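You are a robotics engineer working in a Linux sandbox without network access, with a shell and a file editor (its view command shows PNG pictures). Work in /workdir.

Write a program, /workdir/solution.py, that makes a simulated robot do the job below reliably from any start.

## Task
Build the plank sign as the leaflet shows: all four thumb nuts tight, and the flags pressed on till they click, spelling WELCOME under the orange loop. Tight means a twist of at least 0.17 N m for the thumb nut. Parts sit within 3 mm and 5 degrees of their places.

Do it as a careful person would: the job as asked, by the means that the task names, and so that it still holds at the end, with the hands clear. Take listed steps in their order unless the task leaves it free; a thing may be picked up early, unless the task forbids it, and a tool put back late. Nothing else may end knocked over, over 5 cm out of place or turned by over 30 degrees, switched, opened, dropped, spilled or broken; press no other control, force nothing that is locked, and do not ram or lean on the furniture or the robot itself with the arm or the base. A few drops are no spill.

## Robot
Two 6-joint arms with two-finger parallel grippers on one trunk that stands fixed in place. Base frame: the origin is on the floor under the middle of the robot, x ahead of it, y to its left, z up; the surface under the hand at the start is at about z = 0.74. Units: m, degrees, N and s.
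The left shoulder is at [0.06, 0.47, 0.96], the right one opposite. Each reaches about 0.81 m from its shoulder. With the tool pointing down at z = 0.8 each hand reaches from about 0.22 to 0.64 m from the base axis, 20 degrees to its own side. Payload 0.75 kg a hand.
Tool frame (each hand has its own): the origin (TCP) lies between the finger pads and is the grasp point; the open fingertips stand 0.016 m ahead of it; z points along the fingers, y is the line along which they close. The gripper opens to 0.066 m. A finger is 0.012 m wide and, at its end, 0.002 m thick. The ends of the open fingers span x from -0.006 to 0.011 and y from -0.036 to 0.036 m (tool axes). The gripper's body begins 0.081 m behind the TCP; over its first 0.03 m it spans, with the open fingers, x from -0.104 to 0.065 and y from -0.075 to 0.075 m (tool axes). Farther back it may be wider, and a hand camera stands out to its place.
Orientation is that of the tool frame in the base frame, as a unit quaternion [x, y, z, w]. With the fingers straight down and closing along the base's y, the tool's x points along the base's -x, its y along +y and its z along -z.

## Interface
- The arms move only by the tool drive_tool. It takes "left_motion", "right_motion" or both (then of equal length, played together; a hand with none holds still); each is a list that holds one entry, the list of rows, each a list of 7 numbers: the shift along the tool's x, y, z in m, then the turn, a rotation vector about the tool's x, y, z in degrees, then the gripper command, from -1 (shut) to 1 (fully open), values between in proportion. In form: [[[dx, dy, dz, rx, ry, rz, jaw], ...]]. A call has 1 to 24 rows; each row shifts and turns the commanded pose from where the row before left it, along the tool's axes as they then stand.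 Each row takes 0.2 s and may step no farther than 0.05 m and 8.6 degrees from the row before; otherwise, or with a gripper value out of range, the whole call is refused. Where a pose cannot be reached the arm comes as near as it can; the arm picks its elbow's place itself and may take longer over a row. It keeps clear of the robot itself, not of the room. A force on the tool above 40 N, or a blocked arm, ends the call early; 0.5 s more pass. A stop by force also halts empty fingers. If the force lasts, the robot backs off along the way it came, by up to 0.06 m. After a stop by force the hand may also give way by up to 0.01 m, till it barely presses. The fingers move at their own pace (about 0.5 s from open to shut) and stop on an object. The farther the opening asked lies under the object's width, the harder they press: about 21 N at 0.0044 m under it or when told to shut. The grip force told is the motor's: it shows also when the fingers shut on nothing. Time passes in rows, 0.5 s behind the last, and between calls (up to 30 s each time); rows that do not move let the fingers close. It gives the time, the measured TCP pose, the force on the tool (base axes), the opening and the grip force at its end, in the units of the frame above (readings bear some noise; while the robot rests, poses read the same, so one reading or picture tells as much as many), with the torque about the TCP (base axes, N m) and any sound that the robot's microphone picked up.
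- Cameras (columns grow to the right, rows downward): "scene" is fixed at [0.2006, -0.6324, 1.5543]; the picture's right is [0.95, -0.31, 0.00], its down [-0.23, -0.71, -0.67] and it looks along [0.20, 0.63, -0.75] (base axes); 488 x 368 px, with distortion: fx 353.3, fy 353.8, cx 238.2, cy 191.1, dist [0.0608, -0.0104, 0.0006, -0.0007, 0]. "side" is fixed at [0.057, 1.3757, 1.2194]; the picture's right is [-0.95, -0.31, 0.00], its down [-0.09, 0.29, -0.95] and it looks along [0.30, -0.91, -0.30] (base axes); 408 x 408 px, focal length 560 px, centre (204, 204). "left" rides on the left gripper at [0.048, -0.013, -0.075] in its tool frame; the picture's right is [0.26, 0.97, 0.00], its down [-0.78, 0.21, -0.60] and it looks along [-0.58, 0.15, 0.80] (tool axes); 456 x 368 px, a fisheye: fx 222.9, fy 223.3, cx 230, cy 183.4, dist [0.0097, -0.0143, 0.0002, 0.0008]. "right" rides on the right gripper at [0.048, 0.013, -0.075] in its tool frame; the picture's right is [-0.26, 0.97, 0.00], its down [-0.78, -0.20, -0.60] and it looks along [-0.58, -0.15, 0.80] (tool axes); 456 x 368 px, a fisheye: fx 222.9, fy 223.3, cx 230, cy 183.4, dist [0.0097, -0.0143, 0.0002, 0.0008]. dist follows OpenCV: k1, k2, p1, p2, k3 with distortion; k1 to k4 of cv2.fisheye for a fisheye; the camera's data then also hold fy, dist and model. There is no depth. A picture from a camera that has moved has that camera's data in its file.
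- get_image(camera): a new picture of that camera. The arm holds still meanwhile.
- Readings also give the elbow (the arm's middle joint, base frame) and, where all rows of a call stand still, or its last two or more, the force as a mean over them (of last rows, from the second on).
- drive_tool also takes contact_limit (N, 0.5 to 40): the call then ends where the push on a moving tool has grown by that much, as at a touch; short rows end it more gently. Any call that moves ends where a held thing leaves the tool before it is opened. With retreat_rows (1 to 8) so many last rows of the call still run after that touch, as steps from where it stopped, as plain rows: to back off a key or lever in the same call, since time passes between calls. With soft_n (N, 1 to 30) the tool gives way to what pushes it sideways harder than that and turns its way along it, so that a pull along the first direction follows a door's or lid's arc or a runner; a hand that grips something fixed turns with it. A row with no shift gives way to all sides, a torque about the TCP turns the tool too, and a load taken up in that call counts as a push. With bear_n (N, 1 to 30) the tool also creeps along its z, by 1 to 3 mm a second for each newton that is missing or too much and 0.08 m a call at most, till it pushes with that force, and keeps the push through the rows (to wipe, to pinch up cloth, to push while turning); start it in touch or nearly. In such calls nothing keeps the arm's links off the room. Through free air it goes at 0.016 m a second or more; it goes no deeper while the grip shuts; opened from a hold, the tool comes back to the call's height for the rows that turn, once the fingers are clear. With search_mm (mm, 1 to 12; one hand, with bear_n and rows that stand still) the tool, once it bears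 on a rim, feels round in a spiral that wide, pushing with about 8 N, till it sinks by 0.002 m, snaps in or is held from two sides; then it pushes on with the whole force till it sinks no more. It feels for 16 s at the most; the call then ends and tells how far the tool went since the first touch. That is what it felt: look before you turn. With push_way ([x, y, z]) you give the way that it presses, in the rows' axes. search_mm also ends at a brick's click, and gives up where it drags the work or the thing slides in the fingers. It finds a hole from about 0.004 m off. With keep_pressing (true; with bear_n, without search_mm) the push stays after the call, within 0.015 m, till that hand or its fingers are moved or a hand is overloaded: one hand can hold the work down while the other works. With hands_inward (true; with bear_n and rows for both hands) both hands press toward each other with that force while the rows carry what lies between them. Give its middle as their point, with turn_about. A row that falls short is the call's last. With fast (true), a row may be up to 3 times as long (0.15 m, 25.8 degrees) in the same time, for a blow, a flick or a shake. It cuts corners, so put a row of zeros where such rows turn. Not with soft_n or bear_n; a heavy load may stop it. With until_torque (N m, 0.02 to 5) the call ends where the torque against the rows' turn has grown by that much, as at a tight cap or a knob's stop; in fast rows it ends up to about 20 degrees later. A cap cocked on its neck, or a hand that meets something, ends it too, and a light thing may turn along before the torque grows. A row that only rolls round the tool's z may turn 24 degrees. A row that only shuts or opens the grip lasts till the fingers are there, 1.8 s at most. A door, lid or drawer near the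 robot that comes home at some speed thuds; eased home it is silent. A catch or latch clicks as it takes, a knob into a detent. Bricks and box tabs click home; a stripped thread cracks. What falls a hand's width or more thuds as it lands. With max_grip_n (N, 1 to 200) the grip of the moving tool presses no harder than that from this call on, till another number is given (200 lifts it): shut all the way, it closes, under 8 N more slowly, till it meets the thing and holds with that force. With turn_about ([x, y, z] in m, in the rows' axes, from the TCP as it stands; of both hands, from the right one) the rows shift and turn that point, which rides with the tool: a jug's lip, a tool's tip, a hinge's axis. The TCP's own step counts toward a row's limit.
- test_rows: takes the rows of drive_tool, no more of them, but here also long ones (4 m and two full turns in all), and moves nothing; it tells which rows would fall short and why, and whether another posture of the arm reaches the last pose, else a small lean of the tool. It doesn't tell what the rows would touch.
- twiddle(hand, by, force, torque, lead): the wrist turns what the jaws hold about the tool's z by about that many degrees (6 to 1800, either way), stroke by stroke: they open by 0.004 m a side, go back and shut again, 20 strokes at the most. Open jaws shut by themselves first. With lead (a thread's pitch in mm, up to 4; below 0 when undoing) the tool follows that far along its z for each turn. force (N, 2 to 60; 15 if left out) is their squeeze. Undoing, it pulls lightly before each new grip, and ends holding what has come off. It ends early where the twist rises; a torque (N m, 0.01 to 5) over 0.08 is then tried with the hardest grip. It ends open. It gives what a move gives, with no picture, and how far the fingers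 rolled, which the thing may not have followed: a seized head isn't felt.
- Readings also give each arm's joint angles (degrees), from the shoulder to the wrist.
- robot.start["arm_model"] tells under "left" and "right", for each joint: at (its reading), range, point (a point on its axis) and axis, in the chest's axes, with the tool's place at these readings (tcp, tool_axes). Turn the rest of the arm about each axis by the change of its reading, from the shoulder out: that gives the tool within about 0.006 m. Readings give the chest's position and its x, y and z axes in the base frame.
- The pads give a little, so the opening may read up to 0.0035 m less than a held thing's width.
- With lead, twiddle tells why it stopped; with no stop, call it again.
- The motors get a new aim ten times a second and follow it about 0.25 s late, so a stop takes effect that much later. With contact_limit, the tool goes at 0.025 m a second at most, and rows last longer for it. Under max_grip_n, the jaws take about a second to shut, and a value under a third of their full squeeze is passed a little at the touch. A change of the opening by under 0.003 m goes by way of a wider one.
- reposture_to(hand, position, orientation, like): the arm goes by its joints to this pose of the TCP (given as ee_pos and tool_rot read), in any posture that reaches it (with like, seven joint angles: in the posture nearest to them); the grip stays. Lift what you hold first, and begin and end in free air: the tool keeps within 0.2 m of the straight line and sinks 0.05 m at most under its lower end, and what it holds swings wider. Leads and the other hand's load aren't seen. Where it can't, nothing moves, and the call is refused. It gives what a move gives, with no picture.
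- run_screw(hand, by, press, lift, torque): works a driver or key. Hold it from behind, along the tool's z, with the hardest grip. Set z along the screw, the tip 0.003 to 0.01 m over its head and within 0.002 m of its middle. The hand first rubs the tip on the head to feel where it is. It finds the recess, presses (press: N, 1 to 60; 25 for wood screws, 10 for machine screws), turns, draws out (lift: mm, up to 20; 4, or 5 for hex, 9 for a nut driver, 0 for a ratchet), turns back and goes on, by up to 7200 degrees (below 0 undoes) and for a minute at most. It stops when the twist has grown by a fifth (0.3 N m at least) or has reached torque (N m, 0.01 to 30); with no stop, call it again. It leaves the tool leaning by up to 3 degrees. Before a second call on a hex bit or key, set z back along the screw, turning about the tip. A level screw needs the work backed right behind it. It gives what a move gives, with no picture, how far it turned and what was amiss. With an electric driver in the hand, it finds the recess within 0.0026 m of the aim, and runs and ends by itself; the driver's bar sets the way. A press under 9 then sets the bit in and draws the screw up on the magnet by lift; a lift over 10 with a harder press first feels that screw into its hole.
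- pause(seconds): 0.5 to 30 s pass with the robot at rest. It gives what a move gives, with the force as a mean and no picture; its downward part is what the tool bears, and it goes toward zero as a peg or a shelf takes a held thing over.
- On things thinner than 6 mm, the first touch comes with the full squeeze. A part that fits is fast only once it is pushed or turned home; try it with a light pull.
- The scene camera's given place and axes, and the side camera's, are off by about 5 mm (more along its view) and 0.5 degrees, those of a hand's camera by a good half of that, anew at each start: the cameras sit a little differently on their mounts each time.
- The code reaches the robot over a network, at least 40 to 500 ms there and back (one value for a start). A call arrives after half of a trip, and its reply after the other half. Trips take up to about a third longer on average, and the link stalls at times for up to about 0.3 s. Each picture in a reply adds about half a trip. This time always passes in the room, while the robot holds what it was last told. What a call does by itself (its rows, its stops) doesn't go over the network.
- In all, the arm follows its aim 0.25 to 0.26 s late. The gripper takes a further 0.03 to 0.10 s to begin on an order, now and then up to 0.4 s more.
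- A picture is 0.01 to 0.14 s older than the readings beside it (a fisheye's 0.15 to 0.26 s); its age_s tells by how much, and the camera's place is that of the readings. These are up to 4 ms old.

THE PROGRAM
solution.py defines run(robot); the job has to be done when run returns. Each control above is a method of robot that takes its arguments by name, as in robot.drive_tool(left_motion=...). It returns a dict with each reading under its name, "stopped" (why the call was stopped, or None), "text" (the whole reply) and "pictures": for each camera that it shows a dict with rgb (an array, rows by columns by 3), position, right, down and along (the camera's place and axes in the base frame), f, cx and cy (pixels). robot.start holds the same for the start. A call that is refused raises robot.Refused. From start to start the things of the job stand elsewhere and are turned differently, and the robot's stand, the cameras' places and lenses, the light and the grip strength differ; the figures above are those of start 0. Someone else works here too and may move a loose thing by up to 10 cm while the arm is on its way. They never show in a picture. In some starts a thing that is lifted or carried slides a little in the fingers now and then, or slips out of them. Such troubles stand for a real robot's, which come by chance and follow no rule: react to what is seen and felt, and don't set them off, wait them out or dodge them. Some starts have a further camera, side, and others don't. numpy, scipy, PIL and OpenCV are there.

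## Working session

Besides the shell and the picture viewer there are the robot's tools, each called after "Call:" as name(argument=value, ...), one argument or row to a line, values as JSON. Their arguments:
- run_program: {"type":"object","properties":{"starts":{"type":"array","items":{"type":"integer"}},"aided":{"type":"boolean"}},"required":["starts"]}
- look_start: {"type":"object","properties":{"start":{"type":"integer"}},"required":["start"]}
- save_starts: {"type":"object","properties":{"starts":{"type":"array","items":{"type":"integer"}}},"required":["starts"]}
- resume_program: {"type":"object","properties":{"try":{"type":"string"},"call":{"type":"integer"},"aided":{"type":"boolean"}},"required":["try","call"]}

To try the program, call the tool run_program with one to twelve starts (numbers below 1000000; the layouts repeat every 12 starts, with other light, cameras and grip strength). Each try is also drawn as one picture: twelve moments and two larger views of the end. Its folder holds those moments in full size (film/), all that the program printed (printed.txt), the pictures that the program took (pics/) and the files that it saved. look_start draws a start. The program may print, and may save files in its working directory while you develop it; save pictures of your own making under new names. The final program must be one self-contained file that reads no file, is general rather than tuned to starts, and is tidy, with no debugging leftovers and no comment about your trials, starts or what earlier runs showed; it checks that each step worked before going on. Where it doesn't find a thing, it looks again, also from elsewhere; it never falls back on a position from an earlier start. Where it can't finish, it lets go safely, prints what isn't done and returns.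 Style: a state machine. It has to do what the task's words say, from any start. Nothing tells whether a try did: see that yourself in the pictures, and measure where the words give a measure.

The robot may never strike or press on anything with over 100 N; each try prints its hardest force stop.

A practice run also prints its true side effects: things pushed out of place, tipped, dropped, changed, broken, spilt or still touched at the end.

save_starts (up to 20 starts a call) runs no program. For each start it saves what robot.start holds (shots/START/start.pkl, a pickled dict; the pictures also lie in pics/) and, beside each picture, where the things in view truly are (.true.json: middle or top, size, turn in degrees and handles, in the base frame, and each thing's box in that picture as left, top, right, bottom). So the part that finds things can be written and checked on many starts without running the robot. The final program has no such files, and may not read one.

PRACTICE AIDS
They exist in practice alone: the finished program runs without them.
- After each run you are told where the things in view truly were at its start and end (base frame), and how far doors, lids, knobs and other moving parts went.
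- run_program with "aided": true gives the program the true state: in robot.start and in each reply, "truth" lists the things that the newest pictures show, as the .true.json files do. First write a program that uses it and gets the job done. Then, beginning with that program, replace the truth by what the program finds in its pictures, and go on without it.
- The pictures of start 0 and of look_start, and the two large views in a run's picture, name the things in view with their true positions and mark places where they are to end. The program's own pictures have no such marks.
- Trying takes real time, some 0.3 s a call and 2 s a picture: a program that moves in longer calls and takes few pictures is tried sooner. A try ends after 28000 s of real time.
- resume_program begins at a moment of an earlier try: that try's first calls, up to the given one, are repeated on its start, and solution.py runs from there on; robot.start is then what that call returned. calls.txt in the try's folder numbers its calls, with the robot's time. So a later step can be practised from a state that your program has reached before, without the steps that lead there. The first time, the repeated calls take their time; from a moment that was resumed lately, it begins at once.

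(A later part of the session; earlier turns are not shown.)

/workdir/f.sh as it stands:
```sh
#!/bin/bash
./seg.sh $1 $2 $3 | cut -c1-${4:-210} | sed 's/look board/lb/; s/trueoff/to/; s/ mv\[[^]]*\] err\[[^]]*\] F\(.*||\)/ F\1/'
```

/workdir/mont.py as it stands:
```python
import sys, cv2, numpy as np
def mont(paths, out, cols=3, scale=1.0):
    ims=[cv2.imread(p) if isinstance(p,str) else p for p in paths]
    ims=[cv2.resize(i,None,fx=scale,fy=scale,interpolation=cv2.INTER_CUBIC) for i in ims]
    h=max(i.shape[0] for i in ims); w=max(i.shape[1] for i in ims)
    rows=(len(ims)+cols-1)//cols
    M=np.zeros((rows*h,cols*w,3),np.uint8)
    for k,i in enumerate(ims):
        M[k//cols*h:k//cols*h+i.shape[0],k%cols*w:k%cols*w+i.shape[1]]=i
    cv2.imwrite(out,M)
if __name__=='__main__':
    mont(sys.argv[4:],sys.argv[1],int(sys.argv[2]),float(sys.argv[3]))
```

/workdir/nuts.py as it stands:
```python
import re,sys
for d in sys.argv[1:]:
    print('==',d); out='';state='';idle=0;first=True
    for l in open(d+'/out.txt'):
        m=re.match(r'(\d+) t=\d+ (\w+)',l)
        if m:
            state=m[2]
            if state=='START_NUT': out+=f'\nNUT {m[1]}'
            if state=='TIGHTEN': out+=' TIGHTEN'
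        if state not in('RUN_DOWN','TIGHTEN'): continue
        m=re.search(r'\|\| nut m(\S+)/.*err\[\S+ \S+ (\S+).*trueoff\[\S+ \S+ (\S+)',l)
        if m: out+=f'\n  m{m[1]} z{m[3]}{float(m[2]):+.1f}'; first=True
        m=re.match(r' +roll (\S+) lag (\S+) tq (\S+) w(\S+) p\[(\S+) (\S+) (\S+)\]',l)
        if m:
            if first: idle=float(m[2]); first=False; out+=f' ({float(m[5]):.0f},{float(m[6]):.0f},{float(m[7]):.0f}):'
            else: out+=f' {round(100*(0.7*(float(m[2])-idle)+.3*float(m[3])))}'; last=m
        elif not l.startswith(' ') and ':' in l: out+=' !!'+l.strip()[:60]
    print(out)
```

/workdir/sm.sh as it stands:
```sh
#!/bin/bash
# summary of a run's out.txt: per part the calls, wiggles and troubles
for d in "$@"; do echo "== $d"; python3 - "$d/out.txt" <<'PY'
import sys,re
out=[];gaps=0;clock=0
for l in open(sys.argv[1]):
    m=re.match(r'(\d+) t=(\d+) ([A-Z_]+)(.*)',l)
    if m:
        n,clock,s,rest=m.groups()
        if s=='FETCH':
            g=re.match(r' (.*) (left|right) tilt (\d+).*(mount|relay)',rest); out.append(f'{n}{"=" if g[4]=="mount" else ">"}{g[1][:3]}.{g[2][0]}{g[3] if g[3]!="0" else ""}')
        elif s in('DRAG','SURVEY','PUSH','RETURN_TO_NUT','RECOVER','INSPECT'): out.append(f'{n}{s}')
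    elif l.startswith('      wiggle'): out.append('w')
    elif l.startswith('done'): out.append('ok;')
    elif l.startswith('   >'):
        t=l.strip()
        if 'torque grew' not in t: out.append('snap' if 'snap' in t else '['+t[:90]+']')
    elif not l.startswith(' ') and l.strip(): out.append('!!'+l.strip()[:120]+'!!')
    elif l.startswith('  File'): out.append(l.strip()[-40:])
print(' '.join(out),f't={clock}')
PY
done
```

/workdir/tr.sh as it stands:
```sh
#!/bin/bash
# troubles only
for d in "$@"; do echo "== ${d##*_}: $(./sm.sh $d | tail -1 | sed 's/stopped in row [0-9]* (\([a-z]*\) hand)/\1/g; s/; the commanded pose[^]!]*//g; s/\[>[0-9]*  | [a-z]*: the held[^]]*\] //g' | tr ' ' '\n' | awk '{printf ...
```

```bash
cd /workdir && ./tr.sh runs/033_*; python3 nuts.py runs/033_* | cut -c1-200 | head -80
```

```text
== start32: 44>O.r 54DRAG 65DRAG 79DRAG 92DRAG 116DRAG 304>str.l 341>nut.r8 560>nut.r8 1201>W.r 1304>L.r31 1535>E.r 1549=E.r w w w snap ok; 1648INSPECT !!the sign is built!! t=2953 
== start33: 44>E.r16 60>nut.r 72DRAG 85DRAG 138>bla.l 266=str.l16 w w w ok; 329>nut.r 518>nut.r 727DRAG 738>nut.r8 972DRAG 986>nut.r37 996=nut.r w w w [>1203 right hand out of reach, approached as far as the arm can: row 1 (row 1: the arm can] !!tighten: the right hand fell short!! 1251RETURN_TO_NUT ok; 1285>W.r 1328>E.r 1380>L.l37 1610INSPECT !!the sign is built!! t=3126 
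== start34: 44>M.r 54>O.r8 69>nut.r 78>nut.l 89DRAG 104DRAG 118=pur.l !!present: left: the held thing left the tool!! 173=pur.l w w w ok; 320=gre.l !!thread: left: the held thing left the tool!! ok; 447>str.l8 662>nut.r8 1027DRAG 1239>W.r24 1305>E.r8 1366>L.r37 1453=O.r w snap [>1524 heard: pop |] w snap ok; 1567>E.r24 1633INSPECT !!the sign is built!! t=3211 
== start35: 44>L.r8 57>C.r 69DRAG 83DRAG 96DRAG 109DRAG 120DRAG 135=pur.l w w w ok; 364>str.l 437=nut.r w !!run_down: the nut is not on its stud!! 607RETURN_TO_NUT ok; 891>nut.r16 1079>nut.r24 1552INSPECT !!the sign is built!! t=2776 
== start36: 44>W.l16 59>nut.r8 70DRAG 83DRAG 144>bla.l 155=bla.l w w w ok; 351>nut.r16 549>nut.r16 721=nut.r !!fetch: the nut is not where it was!! 768=nut.r w !!run_down: the nut is not on its stud!! 1061>nut.l16 !!fetch: the fingers missed the nut!! !!survey: not all parts are to be seen!! 1157>nut.l16 !!fetch: the nut is not where it was!! !!survey: not all parts are to be seen!! !!choose: the nut is not to be seen!! 1294>nut.l24 !!fetch: the nut is not where it was!! t=2648 
== start37: 44>M.r 56>nut.r8 70DRAG 84DRAG 283>str.l8 328>nut.r8 525>nut.r8 718=nut.r !!fetch: the nut is not where it was!! 957>nut.r37 1139>W.r8 1291>C.r16 1474INSPECT !!the sign is built!! t=2777 
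== start38: 44>O.r 54>nut.r 64DRAG 76DRAG 90DRAG 105DRAG 118=pur.l8 w w w w w !!thread: the left hand does not reach [ 0.4 -0.   0.8]!! 556=gre.l w w w ok; 700>str.l 738>nut.r 920>nut.r 1360>nut.r24 1379=nut.r !!fetch: the nut is not where it was!! 1425>nut.r24 !!fetch: the nut is not where it was!! !!survey: not all parts are to be seen!! 1515=nut.r !!thread: the nut does not go on!! 1609=nut.r !!present: the nut does not sit in the hand as it should!! 1677=nut.r w !!thread: the nut does not go on!! 1764=nut.r w w !!thread: the nut does not go on!! t=3414 
== start39: 44>M.r8 59>nut.r 69>nut.l16 81DRAG 93DRAG 326>nut.r 338=nut.l w [>508 left hand out of reach, approached as far as the arm can: row 1 (row 1: the arm can't] !!tighten: the left hand fell short!! 555RETURN_TO_NUT ok; 599>nut.r 1164>W.r 1175=W.l w w snap w ok; 1260>E.r 1309>L.r16 1362>C.r 1406>O.r 1520INSPECT !!the sign is built!! t=3242 
== start40: 44>C.r 57>nut.r8 68DRAG 84DRAG 302>str.l 348>nut.r 359=nut.l w w w w w ok; 621>nut.r 633=nut.l w w w ok; 1068>nut.r24 1092=nut.r w w w ok; 1326DRAG 1341>W.r8 1394>E.r 1410=E.l w w snap ok; 1465>L.r8 1612=M.r w w snap ok; 1679=E.r w w snap ok; 1763INSPECT !!the sign is built!! t=3452 
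== start41: 44DRAG 59DRAG 133=bla.l w w w ok; 266>str.l 724>nut.r 735=nut.l w !!run_down: the nut is not on its stud!! 901RETURN_TO_NUT ok; 965>nut.r !!fetch: the nut is not where it was!! 1012>nut.r 1247>E.r 1354>O.r16 1399>M.r24 1448>E.r31 1502INSPECT !!the sign is built!! t=3222 
== start42: 44>nut.r24 57>nut.r 68>nut.r 80DRAG 100DRAG 161>bla.l 316=str.l16 w w w ok; 381>nut.r 567>nut.r 581=nut.l w !!thread: the nut does not go on!! [>636 left hand out of reach, approached as far as the arm can: row 12 (row 12: the arm wou] !!recover: the left hand fell short!! 683>nut.l 1062>nut.r8 1293>W.r 1355>E.r 1398>L.r 1411=L.l w w snap ok; 1472>C.r 1526>O.r37 1672INSPECT !!the sign is built!! t=3733 
== start43: 44>C.r16 62>L.r16 74>W.r31 85>E.r 98>nut.r 113DRAG 129DRAG 144DRAG 157DRAG 226>bla.l 400>nut.r 596>nut.r 817>nut.r37 1039>nut.r37 1233>W.r 1279>E.r 1329>L.r 1376>C.r 1388=C.l w w snap ok; 1533INSPECT !!the sign is built!! t=3576 
== runs/033_start32

NUT 400
  m0.95 z5.5+0.9 (282,163,793): 8 -1 12 15
  m1.00 z5.5+0.5 (280,162,795): 13 4 12 15
  m1.00 z4.5+0.9 (278,163,794): 10 8 10 8
  m1.00 z3.5+0.1 (278,167,794): 11 11 2 -1
  m0.88 z2.5+0.1 (276,166,792): 9 -1 -3 6
  m1.00 z1.5+0.7 (275,166,792): 1 0 -1 4 0 5 4 -1 -1 6 8 7 8 6 7 8 6 7 9 6 7 2 7 5 8 3
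  m1.00 z0.5+0.9 (275,166,791): 8 10 8 10 9 10 7 12 12 10 12 15 15 9 16 11 14 12 22 TIGHTEN
  m0.80 z-0.5+1.3 (274,167,789): 15 18 27 30 19 34 36 25 36 36 14 14 15 20
  m1.00 z-0.5+0.4 (275,167,791): 15 7 44 TIGHTEN
  m0.95 z-0.5+0.7 (273,167,792): 43
NUT 608
  m0.95 z5.5+0.9 (359,169,790): 2 6 4 4
  m1.00 z5.5-0.0 (359,169,794): 3 16 13 15
  m1.00 z4.5-0.1 (358,170,792): 7 6 12 14
  m0.87 z3.5+0.9 (360,169,794): 9 12 10 15
  m0.89 z2.5+0.1 (358,174,792): 10 10 5 2
  m0.89 z1.5+0.9 (359,171,794): 8 12 4 9 14 11 14 12 11 10 5 10 8 9 8 11 9 1 16 13 12 16 10 12 9 10
  m0.95 z0.5+0.2 (353,173,792): 16 10 13 12 14 15 14 15 16 13 9 12 7 14 16 17 12 1 6 14 15 25 TIGHTEN
  m0.89 z-0.5-0.0 (353,173,793): 13 10 17 15 22 24 24 27 25 30 30 11 7 9
  m1.00 z-0.5+0.7 (349,178,788): 21 2 34 TIGHTEN
  m0.95 z-0.5+0.7 (348,177,790): 34 23 11 11 10 17 21 21 37 43
NUT 836
  m1.00 z5.5+0.8 (280,-118,791): 3 12 8 11
  m1.00 z5.5+0.1 (279,-124,791): 15 5 10 2
  m0.90 z4.5+0.2 (275,-124,789): 5 3 3 4
  m0.96 z3.5+0.6 (275,-122,790): 4 3 3 9
  m0.96 z2.5+0.3 (275,-120,791): 1 12 8 10
  m1.00 z1.5+0.6 (273,-123,788): 11 8 11 14 12 12 12 13 10 9 7 11 14 11 12 14 14 16 12 13 15 10 12 7 13 5
  m0.95 z0.5+1.0 (268,-121,790): 9 5 10 12 8 12 8 11 7 8 10 8 1 5 6 6 9 7 7 13 12 14 27 TIGHTEN
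  m1.00 z-0.5-0.0 (267,-123,788): 18 18 12 10 21 33 34 37 44
NUT 1018
  m0.95 z5.5-0.3 (345,-126,791): 1 10 1 1
  m1.00 z4.5+0.8 (342,-129,790): 2 9 1 2
  m0.90 z4.5-1.4 (342,-128,793): 7 9 7 9
  m1.00 z3.5-1.4 (337,-132,790): 4 13 8 1
  m0.95 z2.5-1.6 (337,-132,789): 12 19 14 12 4 12 18 16 18 17 18 18 18 16 8 6 16 13 15 10 7 11 6 10 8 11
  m1.00 z1.5-0.4 (335,-132,790): 0 6 10 10 8 7 5 6 3 0 6 3 8 11 6 9 10 9 9 9 10 9 9 12 13 12
  m0.95 z0.5-0.1 (328,-132,791): 1 -2 -4 -1 2 -2 -2 2 3 2 8 3 5 4 1 5 2 -1 5 13 27 TIGHTEN
  m1.00 z-0.5-0.2 (327,-135,791): 25 25 27 24 29 18 15 7 5 7 30 28 34 35
  m1.00 z-0.5+0.2 (324,-134,787): 50 TIGHTEN
  m1.00 z-0.5+1.2 (322,-135,788): 17 43
== runs/033_start33

NUT 379
  m1.00 z5.5+0.5 (299,237,792): 14 15 10 10
  m1.00 z4.5+0.8 (301,238,792): 10 10 4 12
  m1.00 z4.5+0.1 (301,238,791): 8 12 12 12
  m0.96 z3.5+0.2 (302,240,791): 3 11 14 12
  m0.95 z2.5+0.4 (301,242,789): 7 4 4 6
  m0.82 z1.5+0.7 (298,242,790): 2 16 0 3 5 -2 2 2 4 8 7 11 8 12 14 6 11 11 7 11 2 14 6 10 0 11
  m0.83 z0.5+0.8 (293,240,790): 13 -5 8 7 6 15 8 8 17 16 14 8 7 6 12 12 18 18 14 29 TIGHTEN
  m0.84 z-0.5+0.9 (292,241,788): 29 34 31 20 23 14 26 20 38 30 44
NUT 568
  m1.00 z5.5-0.5 (377,251,791): 5 10 12 7
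  m1.00 z5.5-0.1 (378,250,793): 12 13 12 5
  m0.95 z4.5-0.0 (376,252,792): 3 6 10 11
  m1.00 z3.5+0.2 (376,252,793): 6 4 12 9
  m0.90 z2.5+0.7 (374,253,790): 2 8 6 16
  m0.95 z1.5+0.9 (371,256,789): 12 17 17 20 17 12 18 22 18 17 16 15 17 16 22 24 TIGHTEN
  m0.89 z1.5-0.5 (372,253,791): 13 15 16 14 15 16 10 10 11 14 17 9 13 17
  m1.00 z0.5+0.8 (370,255,788): 11 9 14 12 8 12 11 9 11 6 12 12 8 14 8 16 11 11 3 13 13 14 13 13 3 5
  m0.85 z-0.5-0.2 (373,254,792): 3 13 12 19 38 TIGHTEN
  m1.00 z-0.5+1.0 (370,255,790): 7 9 7 29 32 39 43
NUT 836
  m0.95 z5.5-0.2 (315,-52,788): 12 14 13 10
  m1.00 z4.5+1.1 (306,-54,790): 6 5 5 11
  m1.00 z4.5+0.3 (303,-56,788): 11 11 12 2
  m0.95 z3.5+0.6 (300,-55,787): 8 8 10 6
  m0.90 z2.5+0.5 (299,-54,787): 6 5 6 6
  m1.00 z1.5+1.0 (298,-56,786): 4 4 10 11 4 8 14 9 11 10 10 3 5 10 10 11 13 7 4 12 10 8 8 6 8 11
  m0.96 z0.5+0.3 (293,-53,790): -1 7 3 4 5 9 7 2 9 0 4 3 9 7 6 8 1 8 3 7 11 16 14 20 24 TIGHTEN
  m1.00 z-0.5-1.6 (287,-54,788): 51
NUT 1066
  m0.89 z5.5+0.6 (393,-61,788): 10 12 8 5
  m1.00 z5.5-0.1 (391,-60,789): 6 12 11 4
  m1.00 z4.5+0.1 (390,-62,788): 11 16 12 12
  m1.00 z3.5+0.4 (388,-64,788): 0 6 3 6
```

```bash
cd /workdir && cat src/x.py; cat src/scene.py; cat seg.sh
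```

```text
import pickle, time, os, traceback, builtins, json
np.set_printoptions(precision=1,suppress=True,linewidth=200)
G=globals()
OUT=None
def print(*a): builtins.print(*a,file=OUT)
def f1(a): return '['+' '.join(f'{x:.1f}' for x in np.ravel(a))+']'
class Spy:
    def __init__(s,r): s.r=r; s.start=r.start; s.Refused=r.Refused; s.truth=r.start.get('truth'); s.n=0; s.log=[]; s.clock=0
    def __getattr__(s,n):
        def f(**k):
            s.n+=1
            o=getattr(s.r,n)(**k)
            if n=='get_image': s.truth=o.get('truth')
            s.clock=o.get('clock',s.clock)
            s.log.append(dict(kind=n,args=k,reply=o))
            t=' ; '.join(x for x in o['text'].split('\n') if not x.startswith(('left_','right_','clock','chest','left joints','right joints','stops so far','stopped in')))
            if n!='get_image' and (t or o['stopped']): print(f'   >{s.n}',t[:150],'|',(o['stopped'] or '')[:100])
            return o
        return f
class Put(pickle.Pickler):
    def persistent_id(s,o):
        if isinstance(o,Spy): return 'robot'
        if isinstance(o,(Shape,type)):
            for k,v in G.items():
                if v is o: return k
            for i,(sh,_,_) in enumerate(HAND_BODIES):
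                if sh is o: return i
class Get(pickle.Unpickler):
    def persistent_load(s,k): return s.robot if k=='robot' else HAND_BODIES[k][0] if isinstance(k,int) else G[k]
def restore(path,robot):
    u=Get(open(path,'rb')); u.robot=robot; b,name,robot.n=u.load(); return b,getattr(b,name)
def draw(v,scale=2,gam=.8):
    im=np.ascontiguousarray(((v.rgb.clip(0,255)[:,:,::-1]/255)**gam*255*(0.55+0.45*v.clear[...,None])).astype(np.uint8)); im=cv2.resize(im,None,fx=scale,fy=scale,interpolation=cv2.INTER_CUBIC)
    for g in getattr(v,'groups',[]):
        u=v.project(apply(inv(v.T)@g.thing.seen_in(v),g.P))
        for p,h in zip((u+.5)*scale-.5,g.hit): cv2.circle(im,(int(p[0]*16),int(p[1]*16)),12,(255,255,0) if h else (0,0,255),-1,cv2.LINE_AA,4)
    return im
NM=dict(W='orange l',E='cream',L='purple l',C='green l',O='yellow',M='pink')
def true_of(truth,thing):
    best=None
    for t in truth or []:
        n=t['name']; x,y,z=t['centre']; yaw=t['yaw']; top=t['foot_top_z'][1]
        if NM.get(thing.name,thing.name) not in n: continue
        if 'board' in n: T=flat(x,y,.754,yaw)@pose(None,(0,-.0205,0))
        elif 'black' in n: T=flat(x,y,z+.0003,yaw)@pose(None,(-.0085,0,0))
        elif 'plank' in n: T=flat(x,y,z+.004,yaw)
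        elif 'strap' in n: T=flat(x,y,z+.0025,yaw+90)
        elif 'nut' in n: T=flat(x,y,z+.0065,yaw)
        else: T=flat(x,y,z+.006,yaw)@pose(None,(0,.003,0))
        d=np.linalg.norm((T-thing.T)[:2,3])
        if d<.06 and (best is None or d<best[0]): best=d,T,t['tilt']
    return best
def versus(b,thing,view=None):
    """estimate minus truth; for parts on or over the board both relative to the board"""
    r=true_of(b.robot.truth,thing)
    if not r: return ''
    T,U=thing.seen_in(view),r[1]; rb=true_of(b.robot.truth,b.scene.board)
    sym={PLANK:2,STRAP:2,NUT:0}.get(thing.shape,1); ang=lambda A,B:wrapped((heading(A)-heading(B))*sym)/sym/DEG if sym else 0
    if thing.parent is not None and rb and b.scene.board.distance(T[:3,3])<0:
        T,U=inv(b.scene.board.T)@T,inv(rb[1])@U
        return f'err{f1(np.r_[(T-U)[:3,3]/MM,ang(T,U)])} trueoff{f1(np.r_[(U-b.seat)[:3,3]/MM,ang(U,b.seat)])} tilt {r[2]}'
    return f'err{f1(np.r_[(T-U)[:3,3]/MM,ang(T,U)])}'
_look,_gaps,_adjust,_shut=Builder.look,Builder.gaps,adjust,Builder.shut
LAST=[]
def adjust(views,*a,**k): LAST[:]=views; return _adjust(views,*a,**k)
def look(b,arm,thing,watcher=None,extra=(),steady=False):
    before=thing.T; import io; buf=io.BytesIO(); Put(buf).dump((b,arm,thing,watcher,extra,steady)); k=len(b.robot.log)
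    try: return _look(b,arm,thing,watcher,extra,steady)
    finally:
        pickle.dump((buf.getvalue(),[l['reply'] for l in b.robot.log[k:]]),open(f'k{b.robot.n:04d}.pkl','wb'))
        cv2.imwrite(f'o{b.robot.n:04d}.jpg',np.hstack([draw(v) for v in LAST[:2]]))
        s=f'  {b.robot.n} look {thing.name[:6]} m{thing.match:.2f}/{thing.support:.0f} mv{f1((difference(thing.T,before)/UNITS)[[0,1,2,5]])} {versus(b,thing)} F{f1(arm.force)}'
        for t in list(extra)+[arm.held]*bool(arm.held): s+=f' || {t.name[:6]} m{t.match:.2f}/{t.support:.0f} {versus(b,t,LAST[0])}'
        print(s)
def gaps(b,steady=False):
    g=_gaps(b,steady); print('      gaps',f1(g[0]/MM),f1(g[1]/MM),'hand',f1(difference(b.part.local,inv(b.transfer.grasp.T))/UNITS),f'w{b.arm.width/MM:.1f}'); return g
def shut(arm,thing,width):
    try: _shut(arm,thing,width)
    finally: print(f'      shut {arm.width/MM:.1f} of {width/MM:.1f} F{f1(arm.force)}')
_roll=Arm.roll_to
def roll_to(a,angle,*x,**k):
    r=_roll(a,angle,*x,**k); print(f'      roll {angle/DEG:.0f} lag {a.wound_up:.2f} tq {a.twist} w{a.width/MM:.1f} p{f1(a.tool[:3,3]/MM)} F{f1(a.force)}'); return r
Builder.look,Builder.gaps,Builder.shut,Arm.roll_to=look,gaps,staticmethod(shut),roll_to
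_wig=Arm.wiggle
def wiggle(a,end,*x):
    n=a.robot.n; _wig(a,end,*x); print(f'      wiggle {a.robot.n-n} left {(a.tool-end)[2,3]/MM:.1f} F{f1(a.force)}')
Arm.wiggle=wiggle
def announce(b,name):
    s=f'{b.robot.n} t={b.robot.clock:.0f} {name.upper()}'
    if name=='fetch':
        t=b.transfer; s+=f' {t.part.name} {t.arm.side} tilt {np.degrees(np.arccos(np.clip(-t.grasp.T[2,2],-1,1))):.0f} open {(t.grasp.opening-t.grasp.width)/MM:.0f} cost {t.cost:.1f} from {f1(t.part.T[:3,3]/MM)} to {f1(t.place[:3,3]/MM)} {"mount" if t.mounts else "relay"}'
    if name=='drag': s+=f' {b.pull.arm.side} {f1(b.pull.path[0]/UNITS[[0,1,5]])} -> {f1(b.pull.path[-1]/UNITS[[0,1,5]])}'
    print(s)
def run(robot):
    global OUT
    OUT=open('out.txt','w',buffering=1)
    robot=Spy(robot); conf=json.load(open('/workdir/v/conf.json'))
    if robot.start.get('clock',0)>0: b,state=restore(conf['resume'],robot); state=getattr(b,conf.get('state') or state.__name__)
    else: b=Builder(robot); state=b.survey
    T0=time.time()
    if b.arms[0].__dict__.get('partner') is None: b.arms[0].partner,b.arms[1].partner=b.arms[::-1]
    try:
        exp=conf.get('exp',{}).get(os.getcwd().split('start')[-1])
        if exp: exec(open(exp).read(),{**G,'b':b}); state=None
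        while state:
            name=state.__name__; announce(b,name); n=robot.n; t0=time.process_time()
            Put(open(f'c{n:04d}_{name}.pkl','wb')).dump((b,name,n))
            if b.setbacks>conf.get('setbacks',99) or len(b.todo)<=conf.get('left',-1) or time.time()-T0>conf.get('wall',1e9): break
            try: state=b.step(state)
            finally:
                if robot.log: pickle.dump(robot.log,open(f'l{n:04d}_{name}.pkl','wb')); robot.log=[]
            if name=='survey': print('   ',' '.join(f'{t.name[:2]} m{t.match:.2f}' for t in b.scene.things if t),f'cpu {time.process_time()-t0:.0f}')
    except Exception: print(traceback.format_exc())
    builtins.print('setbacks',b.setbacks,'todo',len(b.todo))
TRAY_FLOOR, TRAY_RIM, RAILS = TABLE + 4 * MM, TABLE + 12 * MM, TABLE + 16 * MM
RACK_WIDTH, BACK = 0.245, 0.69
TRUNK_FRONT, TRUNK_TOP = 0.14, 0.89
LONG = (PLANK, ARROW, STRAP)
LEAST_SCORE = {PLANK: 0.9, ARROW: 0.95, STRAP: 0.7, NUT: 0.55, FLAG: 1.1}
LEAST_MATCH = 0.6
POSTS = {PLANK: STUD_HEIGHT, ARROW: DOWEL_HEIGHT, STRAP: 14 * MM, NUT: 9 * MM, FLAG: PEG_HEIGHT}
EXACT, UNSURE, LEANING = (10, 10, 0.3, 0.1, 0.1, 8), (10, 10, 4, 5, 5, 8), (10, 10, 10, 1, 2, 5)
HALF_TURN = flat(0, 0, 0, 180)


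class Scene:
    """What is known of the table: the board, the parts on it, the loose parts, the tray and the rack."""

    def __init__(self):
        self.board = self.tray = self.rack = self.front = None
        self.mounted, self.loose = [], []

    @property
    def things(self):
        return [self.board] + self.mounted + self.loose

    def floor(self, places):
        """The height at which a small part rests at these places."""
        height = np.where(self.tray.distance(places) < 0, TRAY_FLOOR, TABLE)
        for thing in [self.board] + [part for part in self.mounted if part.shape in LONG]:
            height = np.where(thing.distance(places) < 1 * MM, np.maximum(height, thing.T[2, 3]), height)
        return height

    def clearance(self, points, part):
        """How far points of a hand that takes this part stay from all else; a gap below them counts for more."""
        above = points[..., 2] + 4 * MM
        room = np.maximum(np.abs(self.tray.distance(points) + 3 * MM) - 3 * MM, above - TRAY_RIM)
        room = np.minimum(room, np.maximum(BACK + 0.5 * (above - TABLE) - points[..., 0], TABLE + 0.05 - above))
        room = np.minimum(room, np.maximum(points[..., 0] - TRUNK_FRONT, points[..., 2] - TRUNK_TOP))
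        low, high = points.reshape(-1, 3).min(0), points.reshape(-1, 3).max(0)
        hanger = Thing('loop', HANGER, flat(0, 0, HANGER.height - BOARD.height), self.board)
        for thing in self.things + [hanger] + [self.rack] * (part.shape not in LONG):
            T = thing.T
            if thing is part or np.linalg.norm((T[:3, 3] - T[:3, 3].clip(low, high))[:2]) > thing.shape.radius + 0.02:
                continue
            local = apply(inv(T), points)
            room = np.minimum(room, np.maximum(thing.shape.distance(local), local[..., 2] + 4 * MM))
            for x, y, height, _ in thing.shape.posts:
                aside = np.hypot(local[..., 0] - x, local[..., 1] - y) - POST
                room = np.minimum(room, np.maximum(aside, local[..., 2] + 4 * MM - height))
        return room

    def find(self, views, names):
        """Looks for the board, the tray and the named parts in pictures of the whole table."""
        high, low = Mosaic(views, RAILS + 6 * MM), Mosaic(views, TABLE + 13 * MM)
        places, self.loose = Mosaic.grid.places, []
        if self.mounted:
            first = self.mounted[0]
            T = high.painted(first.name, first.shape, high.seen)[0][1]
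            turned = np.cos(heading(T) - heading(first.T)) < 0
            T = (T @ HALF_TURN if turned else T) @ inv(first.local)
            self.board.lay(high.slide(T, [part for part in self.mounted if part.shape in LONG]))

        def free(long):
            taken = self.loose + [part for part in self.mounted if long or part.shape not in LONG]
            return np.all([low.seen] + [part.distance(places) > -2 * MM * (part.shape in LONG) for part in taken], 0)

        def note(name, found, spread):
            for score, T in found:
                if score > LEAST_SCORE[SHAPES[name]]:
                    self.loose.append(Thing(name, SHAPES[name], T))
                    self.loose[-1].score = score
                    self.loose[-1].expect(T, spread(self.loose[-1]))

        for name in dict.fromkeys(name for name in names if SHAPES[name] in LONG):
            allowed = np.all([high.seen] + [part.distance(places) > 0 for part in self.mounted if part.name == name], 0)
            note(name, high.painted(name, SHAPES[name], allowed, names.count(name) + 1), lambda part: LEANING)
        if not self.mounted:
            self.board = Thing('board', BOARD, level(low.boards(free(True))[0][1], TABLE + BOARD.height))
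        self.board.expect(level(self.board.T, TABLE + BOARD.height), EXACT)
        self.tray = Thing('tray', TRAY, level(low.painted('tray', TRAY, free(True))[0][1], TRAY_RIM))
        self.tray.expect(self.tray.T, (10, 10, 1, 0.1, 0.1, 5))
        relief = Mosaic(views, self.floor(places) + FLAG.height)
        letters = [name for name in names if SHAPES[name] is FLAG]
        for letter, found in zip(letters, relief.flags(letters, free(False)) if letters else []):
            note(letter, [found], self.doubt)
        nuts = relief.nuts(free(False), names.count('nut') + 1) if 'nut' in names else []
        note('nut', [(score, raised(T, NUT.height - FLAG.height)) for score, T in nuts], self.doubt)

    def doubt(self, part):
        """How well a small part's height is known: well where all of it lies on the table or in the tray."""
        sure = np.ptp(self.floor(part.corners)) < 1 * MM and self.board.distance(part.corners).min() > 0
        return (EXACT if sure else UNSURE)[:5] + (0.01 if part.shape is NUT else 8,)

    def sift(self, names):
        """Keeps of each kind of part as many as are needed, and only those whose edges were seen."""
        kept = []
        for part in sorted(self.loose, key=lambda part: -part.match - 0.5 * part.score):
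            if part.match > LEAST_MATCH and sum(other.name == part.name for other in kept) < names.count(part.name):
                part.lay(part.local)
                kept.append(part)
        self.loose = kept
        self.tray.lay(level(self.tray.T, TRAY_RIM))
        if not self.rack:
            self.rack = self.rack_under([part for part in kept if part.shape in LONG and part.T[2, 3] > RAILS])
            self.front = min(thing.corners[:, 0].min() for thing in kept + [self.tray, self.rack])

    @staticmethod
    def rack_under(parts):
        if not parts:
            raise Trouble('the rack is not to be seen')
        frame = level(max(parts, key=lambda part: part.shape.radius).T, RAILS + 8 * MM)
        corners = apply(inv(frame), np.vstack([part.corners for part in parts]))[:, :2]
        (length, width), middle = np.ptp(corners, axis=0), (corners.min(0) + corners.max(0)) / 2
        shape = Shape(box(length / MM + 10, (width + 2 * max(RACK_WIDTH - width, 0.015)) / MM), 24 * MM)
        return Thing('rack', shape, frame @ flat(*middle, 0))

    def is_threaded(self, part, seat):
        """Whether a part that was found loose lies on the posts of this seat."""
        off = difference(inv(self.board.T) @ part.T, seat)
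        turn, leeway = {NUT: 0, PLANK: 2, STRAP: 2}.get(part.shape, 1), 8 * MM if part.shape is NUT else 4 * MM
        return np.linalg.norm(off[:2]) < leeway and off[2] < POSTS[part.shape] - 1 * MM and abs(wrapped(turn * off[5])) < 6 * DEG

    def mount(self, part, seat, spread):
        part.parent, part.mounted = self.board, True
        part.expect(seat, spread)
        self.loose.remove(part)
        self.mounted.append(part)
#!/bin/bash
awk -v a=$2 -v b=$3 '{n=($1+0>0)?$1+0:n} n>=a&&n<=b' runs/$1/out.txt
```

```bash
cd /workdir && ./f.sh runs/033_start36 700 850 200 | head -120; ls runs/033_start36 | head -20; ls runs/033_start36 | wc -l
```

```text
c0000_survey.pkl
c0044_choose.pkl
c0044_fetch.pkl
c0044_make_way.pkl
c0053_relay.pkl
c0059_choose.pkl
c0059_fetch.pkl
c0059_make_way.pkl
c0067_relay.pkl
c0070_choose.pkl
c0070_drag.pkl
c0070_make_way.pkl
c0083_choose.pkl
c0083_drag.pkl
c0083_make_way.pkl
c0098_choose.pkl
c0098_fetch.pkl
c0105_present.pkl
c0109_thread.pkl
c0139_release.pkl
451awk: fatal: cannot open file `runs/runs/033_start36/out.txt' for reading: No such file or directory
```

```bash
cd /workdir && ./f.sh 033_start36 700 1075 190 | grep -v "  roll" | head -150
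```

```text
708 t=1440 TIGHTEN
  710 lb m0.35/14 F[-2.9 1.5 -1.9] || nut m0.86/20 err[-1.6 -1.7 0.0 0.0] to[1.7 1.5 -0.5 0.0] tilt 0
      shut 23.1 of 25.5 F[2.6 -2.1 4.7]
717 t=1452 VERIFY
  721 lb m0.00/0 F[-2.0 1.6 1.4] || nut m1.00/24 err[-0.6 -0.3 0.5 0.0] to[0.7 0.5 -0.5 0.0] tilt 0
done: nut
721 t=1463 CHOOSE
721 t=1463 FETCH nut right tilt 0 open 16 cost 0.3 from [401.3 -220.2 757.1] to [278.2 9.2 779.1] mount
  724 look nut m0.14/24 mv[-9.6 -6.4 0.1 0.0]  F[-0.1 -0.9 4.4]
fetch: the nut is not where it was
724 t=1470 RECOVER
727 t=1475 SURVEY
    bo m0.88 pu m0.98 bl m0.84 gr m0.99 st m0.99 st m0.98 nu m0.98 nu m1.00 L m0.98 C m1.00 O m0.99 E m0.98 M m0.95 W m0.97 E m0.65 nu m1.00 nu m0.95 cpu 31
768 t=1542 CHOOSE
768 t=1542 FETCH nut right tilt 0 open 16 cost 0.3 from [318.2 -168.1 757.2] to [279.2 9.4 780.3] mount
  770 look nut m1.00/23 mv[0.4 -0.3 -2.1 -0.0] err[0.6 -1.4 -1.4 0.0] F[1.8 1.1 4.6]
  772 look nut m1.00/20 mv[-0.2 0.2 0.6 -0.0] err[0.4 -1.2 -0.9 0.0] F[1.0 2.0 3.6]
      shut 23.8 of 25.5 F[-0.5 -0.6 0.0]
775 t=1582 PRESENT
  778 lb m0.79/20 mv[0.5 -0.6 0.7 0.3] err[1.6 -1.5 0.8 -0.3] F[-4.9 4.9 2.9]
  783 lb m0.92/9 F[1.3 2.4 3.4] || nut m0.60/12 err[2.5 0.2 0.1 0.0] to[-0.2 -2.6 33.5 0.0] tilt 0
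      gaps [2.3 -2.4 33.6] [2.3 -2.4 33.6] hand [-1.0 -0.3 -0.2 -0.1 0.1 -0.0] w22.3
783 t=1599 THREAD
  785 lb m1.00/10 F[-6.0 -12.3 2.9] || nut m0.89/12 err[2.7 0.5 0.0 0.0] to[-4.1 -1.4 15.5 0.0] tilt 0
      gaps [-1.4 -0.9 15.5] [-1.4 -0.9 15.5] hand [-1.1 -0.1 -0.2 -0.1 0.1 0.0] w22.3
  794 lb m1.00/10 F[-1.4 -3.3 -5.6] || nut m0.89/12 err[3.1 0.2 0.3 0.0] to[-5.1 -0.4 14.5 0.0] tilt 0
      gaps [-2.0 -0.2 14.8] [-2.0 -0.2 14.8] hand [-1.1 -0.3 -0.1 -0.1 0.2 0.0] w22.3
  801 lb m1.00/10 F[2.1 2.4 2.1] || nut m0.89/12 err[2.4 -0.3 0.7 0.0] to[-4.1 -0.4 14.5 0.0] tilt 0
      gaps [-1.7 -0.7 15.2] [-1.7 -0.7 15.2] hand [-1.0 -0.2 -0.3 -0.1 0.1 0.0] w22.3
  808 lb m1.00/10 F[6.8 15.2 -5.0] || nut m0.94/12 err[2.1 0.3 0.7 0.0] to[-3.1 0.5 12.5 0.0] tilt 0
      gaps [-1.0 0.8 13.2] [-1.0 0.8 13.2] hand [-1.0 -0.1 -0.3 -0.1 0.1 0.0] w22.3
  814 lb m1.00/10 F[6.1 14.6 -6.3] || nut m0.89/12 err[2.6 0.3 0.2 0.0] to[-4.1 -0.4 13.5 0.0] tilt 0
      gaps [-1.6 -0.2 13.7] [-1.6 -0.2 13.7] hand [-1.1 -0.1 -0.2 -0.1 0.1 0.0] w22.3
      wiggle 7 left 3.8 F[-5.5 -12.8 6.7]
  822 lb m1.00/8 F[-5.5 -12.8 6.7] || nut m1.00/12 err[2.4 1.4 0.9 0.0] to[-2.1 -1.5 5.5 0.0] tilt 0
      gaps [0.2 -0.1 6.4] [0.2 -0.1 6.4] hand [-0.8 -0.1 -0.7 -0.1 0.2 0.0] w22.1
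822 t=1667 START_NUT
822 t=1667 RUN_DOWN
  824 lb m0.91/8 F[0.2 -2.0 3.7] || nut m1.00/19 err[2.3 1.3 1.1 0.0] to[-2.1 -1.5 5.5 0.0] tilt 0
      shut 22.3 of 25.5 F[-0.7 -1.7 -0.9]
  836 lb m0.92/9 F[-2.6 -6.6 -0.5] || nut m0.39/19 
run_down: the nut is not on its stud
836 t=1688 RECOVER
840 t=1701 SURVEY
    bo m0.91 pu m0.97 bl m0.86 gr m0.98 st m0.94 st m0.99 nu m0.98 nu m0.95 L m0.98 O m0.99 E m1.00 C m1.00 W m0.97 M m0.90 E m0.65 nu m1.00 nu m0.70 cpu 25
881 t=1767 CHOOSE
881 t=1767 FETCH nut right tilt 0 open 16 cost 0.3 from [469.4 -248.3 757.0] to [279.3 8.4 780.0] mount
  883 look nut m1.00/23 mv[0.3 1.2 -2.0 -0.0] err[-1.3 -1.1 -1.5 0.0] F[0.9 0.7 4.0]
  885 look nut m1.00/19 mv[0.1 0.0 0.4 0.0] err[-1.2 -1.0 -1.0 0.0] F[-1.1 -0.8 4.5]
      shut 22.3 of 25.5 F[5.9 3.3 -0.4]
888 t=1804 PRESENT
  892 lb m0.76/17 mv[0.3 -0.6 0.9 0.3] err[1.1 -2.0 0.8 0.5] F[-4.9 5.6 3.1]
  897 lb m1.00/8 F[0.2 2.2 3.6] || nut m0.55/12 err[0.9 -1.0 1.0 0.0] to[-1.1 -3.0 30.5 0.0] tilt 3
      gaps [-0.2 -4.0 31.5] [-0.2 -4.0 31.5] hand [1.4 -0.1 0.0 -0.0 0.0 -0.0] w22.1
897 t=1824 THREAD
  899 lb m0.92/9 F[-5.6 -12.6 2.3] || nut m0.84/12 err[0.7 -1.3 3.5 0.0] to[-2.1 1.0 13.5 0.0] tilt 8
      gaps [-1.4 -0.3 17.0] [-1.4 -0.3 17.0] hand [2.0 0.2 0.1 0.0 0.1 0.0] w22.1
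  901 lb m1.00/9 F[1.5 4.0 4.1] || nut m0.76/12 err[0.5 -0.9 3.7 0.0] to[-1.1 1.0 10.5 0.0] tilt 7
      gaps [-0.5 0.1 14.2] [-0.5 0.1 14.2] hand [2.0 0.2 -0.1 -0.0 0.1 -0.0] w22.1
      wiggle 8 left 6.5 F[-4.8 -9.0 9.5]
  910 lb m1.00/10 F[-4.8 -9.0 9.5] || nut m1.00/12 err[0.3 -1.1 1.5 0.0] to[-0.1 1.0 5.5 0.0] tilt 0
      gaps [0.3 -0.1 7.0] [0.3 -0.1 7.0] hand [1.4 -0.1 1.3 -0.0 0.2 -0.0] w22.1
910 t=1870 START_NUT
910 t=1870 RUN_DOWN
  912 lb m0.92/8 F[-0.7 -2.7 3.2] || nut m0.95/18 err[0.4 -0.1 1.1 0.0] to[-0.1 -0.0 5.5 0.0] tilt 0
      shut 22.1 of 25.5 F[4.8 10.2 0.0]
  923 lb m1.00/9 F[6.3 12.4 -2.6] || nut m1.00/19 err[1.3 0.0 1.3 0.0] to[-1.1 -0.0 4.5 0.0] tilt 0
      shut 22.7 of 25.5 F[-6.0 -14.7 1.4]
  933 lb m1.00/10 F[-0.3 -0.2 -3.0] || nut m1.00/18 err[1.2 -0.6 0.5 0.0] to[-1.0 0.5 4.5 0.0] tilt 0
      shut 23.1 of 25.5 F[-0.5 0.3 5.3]
  946 lb m1.00/10 F[-1.2 -5.1 0.4] || nut m1.00/18 err[2.2 1.4 0.9 0.0] to[-2.0 -1.5 3.5 0.0] tilt 0
      shut 22.8 of 25.5 F[7.6 15.9 -1.5]
  959 lb m1.00/10 F[-1.4 -3.6 -1.5] || nut m1.00/18 err[1.2 -0.2 1.0 0.0] to[-0.9 -0.0 2.5 0.0] tilt 0
      shut 22.7 of 25.5 F[4.9 10.1 0.6]
  971 lb m1.00/10 F[-2.4 -4.8 -0.1] || nut m1.00/19 err[1.0 -0.7 1.2 0.0] to[-0.7 0.5 1.5 0.0] tilt 0
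      shut 23.0 of 25.5 F[5.6 14.0 -3.0]
  1006 lb m0.93/10 F[-2.5 -5.7 -0.7] || nut m0.95/18 err[2.0 0.4 1.3 0.0] to[-1.7 -0.6 0.5 0.0] tilt 0
      shut 23.2 of 25.5 F[2.1 4.1 4.3]
1035 t=2054 TIGHTEN
  1037 lb m0.00/0 F[-1.8 -3.4 0.1] || nut m1.00/19 err[0.8 -0.8 1.4 0.0] to[-0.6 0.9 -0.5 0.0] tilt 0
      shut 23.5 of 25.5 F[-0.1 -2.6 -3.2]
1055 t=2081 VERIFY
  1061 lb m1.00/8 F[-2.7 -5.3 0.9] || nut m0.87/21 err[0.9 -1.0 0.5 0.0] to[-0.6 0.9 -0.5 0.0] tilt 0
done: nut
1061 t=2098 CHOOSE
1061 t=2098 FETCH nut left tilt 16 open 12 cost 13.5 from [316.0 296.6 767.9] to [404.5 -16.8 753.0] relay
  1064 look nut m0.69/19 mv[1.2 -7.8 3.8 -0.0] err[-41.9 -0.2 -7.8 0.0] F[0.4 -0.4 3.9]
  1066 look nut m0.82/18 mv[1.1 -0.1 -2.8 -0.0] err[-40.8 -0.3 -10.6 0.0] F[-4.9 4.5 3.5]
      shut 19.0 of 25.5 F[4.6 -2.0 0.0]
fetch: the fingers missed the nut
1069 t=2117 RECOVER
1072 t=2123 SURVEY
survey: not all parts are to be seen
    bo m0.78 pu m0.98 bl m0.87 gr m0.98 st m0.93 st m0.99 nu m1.00 nu m0.97 nu m0.99 L m0.98 O m0.98 C m1.00 E m1.00 W m0.91 M m0.90 E m0.64 cpu 33
```

```bash
cd /workdir && ./f.sh 033_start36 820 840 190; ./f.sh 033_start35 425 520 190; python3 mont.py /tmp/m.png 2 0.6 runs/033_start36/o0822.jpg runs/033_start36/o0824.jpg runs/033_start36/o0836.jpg runs/033_start36/o1064.jpg
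```

```text
  822 lb m1.00/8 F[-5.5 -12.8 6.7] || nut m1.00/12 err[2.4 1.4 0.9 0.0] to[-2.1 -1.5 5.5 0.0] tilt 0
      gaps [0.2 -0.1 6.4] [0.2 -0.1 6.4] hand [-0.8 -0.1 -0.7 -0.1 0.2 0.0] w22.1
822 t=1667 START_NUT
822 t=1667 RUN_DOWN
  824 lb m0.91/8 F[0.2 -2.0 3.7] || nut m1.00/19 err[2.3 1.3 1.1 0.0] to[-2.1 -1.5 5.5 0.0] tilt 0
      roll -163 lag -0.04 tq 0.0 w37.1 p[279.2 7.3 791.6] F[-0.8 -3.5 -1.9]
      shut 22.3 of 25.5 F[-0.7 -1.7 -0.9]
      roll -81 lag 0.11 tq 0.06 w22.3 p[279.8 7.9 793.7] F[-1.6 -3.0 2.2]
      roll 0 lag 0.05 tq -0.01 w22.3 p[278.3 8.8 793.2] F[1.1 2.4 0.1]
      roll 82 lag 0.02 tq 0.09 w22.3 p[278.4 9.6 794.1] F[-3.3 -6.9 0.5]
      roll 163 lag 0.07 tq 0.04 w22.3 p[278.3 8.7 795.7] F[3.0 7.6 -0.8]
  836 lb m0.92/9 F[-2.6 -6.6 -0.5] || nut m0.39/19 
run_down: the nut is not on its stud
836 t=1688 RECOVER
840 t=1701 SURVEY
    bo m0.91 pu m0.97 bl m0.86 gr m0.98 st m0.94 st m0.99 nu m0.98 nu m0.95 L m0.98 O m0.99 E m1.00 C m1.00 W m0.97 M m0.90 E m0.65 nu m1.00 nu m0.70 cpu 25
  433 lb m0.75/8 F[-2.1 3.2 2.6] || strap m0.93/85 err[1.5 -1.7 0.3 -0.2] to[-0.3 2.0 6.5 0.0] tilt 0
      gaps [1.4 0.3 6.7] [1.0 0.3 7.0] hand [-0.4 0.2 -1.3 0.4 -0.9 0.3] w18.9
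433 t=798 RELEASE
434 t=800 VERIFY
  437 lb m0.94/13 F[8.7 -10.8 -3.7] || strap m0.95/115 err[0.9 -2.0 0.5 -0.1] to[-1.3 2.0 -0.5 0.0] tilt 0
done: strap
437 t=803 CHOOSE
437 t=803 FETCH nut right tilt 0 open 16 cost 0.2 from [250.3 -226.5 753.4] to [384.2 -152.2 776.5] mount
  440 look nut m1.00/23 mv[0.7 -0.2 -2.2 0.0] err[-6.0 1.3 -1.3 0.0] F[0.5 -1.1 4.7]
  442 look nut m1.00/20 mv[-0.2 0.3 0.2 0.0] err[-6.2 1.6 -1.0 0.0] F[2.8 2.1 4.7]
      shut 22.1 of 25.5 F[0.4 -0.4 4.7]
444 t=815 PRESENT
  447 lb m0.78/26 mv[0.0 -0.3 -0.9 -0.2] err[-7.2 2.3 -2.6 0.4] F[-4.8 8.9 2.0]
  455 lb m1.00/8 F[0.8 2.3 4.3] || nut m0.72/12 err[-0.3 -1.1 1.7 0.0] to[0.9 -0.0 34.5 0.0] tilt 1
      gaps [0.6 -1.1 36.2] [0.6 -1.1 36.2] hand [-1.2 -0.6 0.1 -0.0 0.1 -0.0] w22.1
455 t=836 THREAD
  457 lb m1.00/8 F[0.9 0.8 3.6] || nut m1.00/12 err[-1.7 -1.8 1.1 0.0] to[1.9 1.0 15.5 0.0] tilt 0
      gaps [0.2 -0.8 16.6] [0.2 -0.8 16.6] hand [-1.2 -0.5 0.1 -0.1 0.3 0.0] w22.1
  463 lb m1.00/8 F[-1.3 -0.8 2.2] || nut m1.00/12 err[-1.2 -1.5 0.5 0.0] to[1.9 1.0 14.5 0.0] tilt 1
      gaps [0.7 -0.5 15.0] [0.7 -0.5 15.0] hand [-1.2 -0.5 0.0 -0.1 0.2 0.0] w22.1
      wiggle 11 left 3.9 F[-0.5 -1.7 10.3]
  475 lb m1.00/9 F[-0.5 -1.7 10.3] || nut m1.00/12 err[-1.4 -0.7 0.0 0.0] to[0.9 -0.0 5.5 0.0] tilt 0
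      gaps [-0.5 -0.8 5.5] [-0.5 -0.8 5.5] hand [-1.2 -0.5 -0.4 -0.0 0.3 0.0] w22.1
475 t=901 START_NUT
475 t=901 RUN_DOWN
  477 lb m1.00/9 F[-0.2 1.7 3.7] || nut m1.00/18 err[-1.1 -0.3 0.6 0.0] to[0.9 -0.0 5.5 0.0] tilt 0
      roll -163 lag -0.04 tq 0.03 w37.2 p[379.4 -153.7 790.3] F[-2.4 -3.5 -0.2]
      shut 23.3 of 25.5 F[2.3 2.0 0.0]
      roll -82 lag 0.08 tq 0.0 w23.3 p[383.9 -153.8 790.7] F[0.3 -1.8 0.1]
      roll -0 lag 0.10 tq 0.04 w23.3 p[385.4 -154.0 790.4] F[-1.9 -0.7 -0.4]
      roll 81 lag 0.13 tq 0.04 w23.3 p[383.4 -155.0 790.5] F[1.1 1.9 0.1]
      roll 163 lag 0.11 tq 0.07 w23.3 p[380.1 -155.4 790.6] F[-0.1 0.1 -0.3]
  486 lb m0.00/0 F[4.9 3.7 -2.2] || nut m0.95/18 err[-1.2 -1.1 -1.3 0.0] to[0.9 1.0 5.5 0.0] tilt 0
      roll -163 lag -0.11 tq -0.08 w37.4 p[380.1 -156.4 792.3] F[-1.9 -1.2 -0.4]
      shut 22.3 of 25.5 F[3.5 1.9 5.9]
      roll -81 lag 0.07 tq -0.03 w22.3 p[381.1 -154.3 790.8] F[-2.6 -4.0 -4.3]
      roll 0 lag 0.08 tq 0.09 w22.3 p[382.8 -155.0 790.8] F[0.4 0.1 -3.5]
      roll 82 lag 0.06 tq -0.03 w22.3 p[382.2 -157.4 790.8] F[1.8 0.9 -2.3]
      roll 163 lag 0.14 tq 0.12 w22.3 p[379.3 -157.7 790.8] F[2.3 2.1 -4.5]
  497 lb m0.00/0 F[0.3 0.4 -3.0] || nut m1.00/18 err[-2.4 1.4 -1.3 0.0] to[2.0 -1.5 4.5 0.0] tilt 0
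      roll -163 lag -0.03 tq 0.05 w37.2 p[379.6 -155.4 792.5] F[-1.9 -0.6 -0.4]
      shut 22.7 of 25.5 F[-3.5 -3.0 3.0]
      roll -82 lag 0.06 tq -0.02 w22.3 p[380.0 -155.0 790.0] F[0.1 -1.1 -2.6]
      roll -0 lag 0.08 tq 0.1 w22.3 p[382.0 -155.5 789.7] F[-2.9 -2.5 -2.5]
      roll 81 lag 0.05 tq 0.04 w22.3 p[381.1 -158.1 789.9] F[-2.0 -2.3 -3.6]
      roll 163 lag 0.06 tq 0.1 w22.1 p[378.3 -158.5 789.7] F[-1.9 -1.0 -2.2]
  506 lb m0.00/0 F[-1.6 -0.7 -1.5] || nut m1.00/18 err[-1.3 -0.5 -1.2 0.0] to[1.0 0.5 3.5 0.0] tilt 0
      roll -163 lag 0.02 tq 0.0 w37.2 p[378.1 -157.7 790.7] F[4.7 5.3 -1.4]
      shut 22.3 of 25.5 F[1.5 2.1 -1.4]
      roll -81 lag 0.12 tq 0.06 w22.3 p[379.0 -156.1 789.0] F[1.0 0.2 -0.5]
      roll 0 lag 0.12 tq 0.05 w22.1 p[381.8 -156.6 788.9] F[-0.6 -0.6 0.8]
      roll 82 lag 0.13 tq 0.07 w22.1 p[381.7 -159.0 789.0] F[-1.9 -0.4 0.0]
      roll 163 lag 0.12 tq 0.08 w22.1 p[378.9 -159.3 789.1] F[3.3 2.6 0.0]
  517 lb m0.00/0 F[0.5 1.3 -3.5] || nut m1.00/18 err[-1.4 0.6 -0.9 0.0] to[1.0 -0.5 2.5 0.0] tilt 0
      roll -163 lag -0.07 tq -0.04 w37.2 p[379.7 -157.0 790.8] F[1.1 1.4 0.4]
      shut 22.9 of 25.5 F[-1.1 -1.0 3.2]
      roll -82 lag 0.06 tq 0.08 w22.3 p[381.5 -157.2 788.9] F[-1.3 -2.1 -2.0]
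      roll -0 lag 0.11 tq 0.07 w22.3 p[383.1 -157.3 788.7] F[-3.6 -2.1 -4.8]
      roll 81 lag 0.08 tq 0.02 w22.3 p[381.8 -158.1 789.0] F[1.9 1.2 -3.3]
      roll 163 lag 0.10 tq 0.12 w22.1 p[379.9 -158.3 789.0] F[4.9 5.3 -2.8]
```

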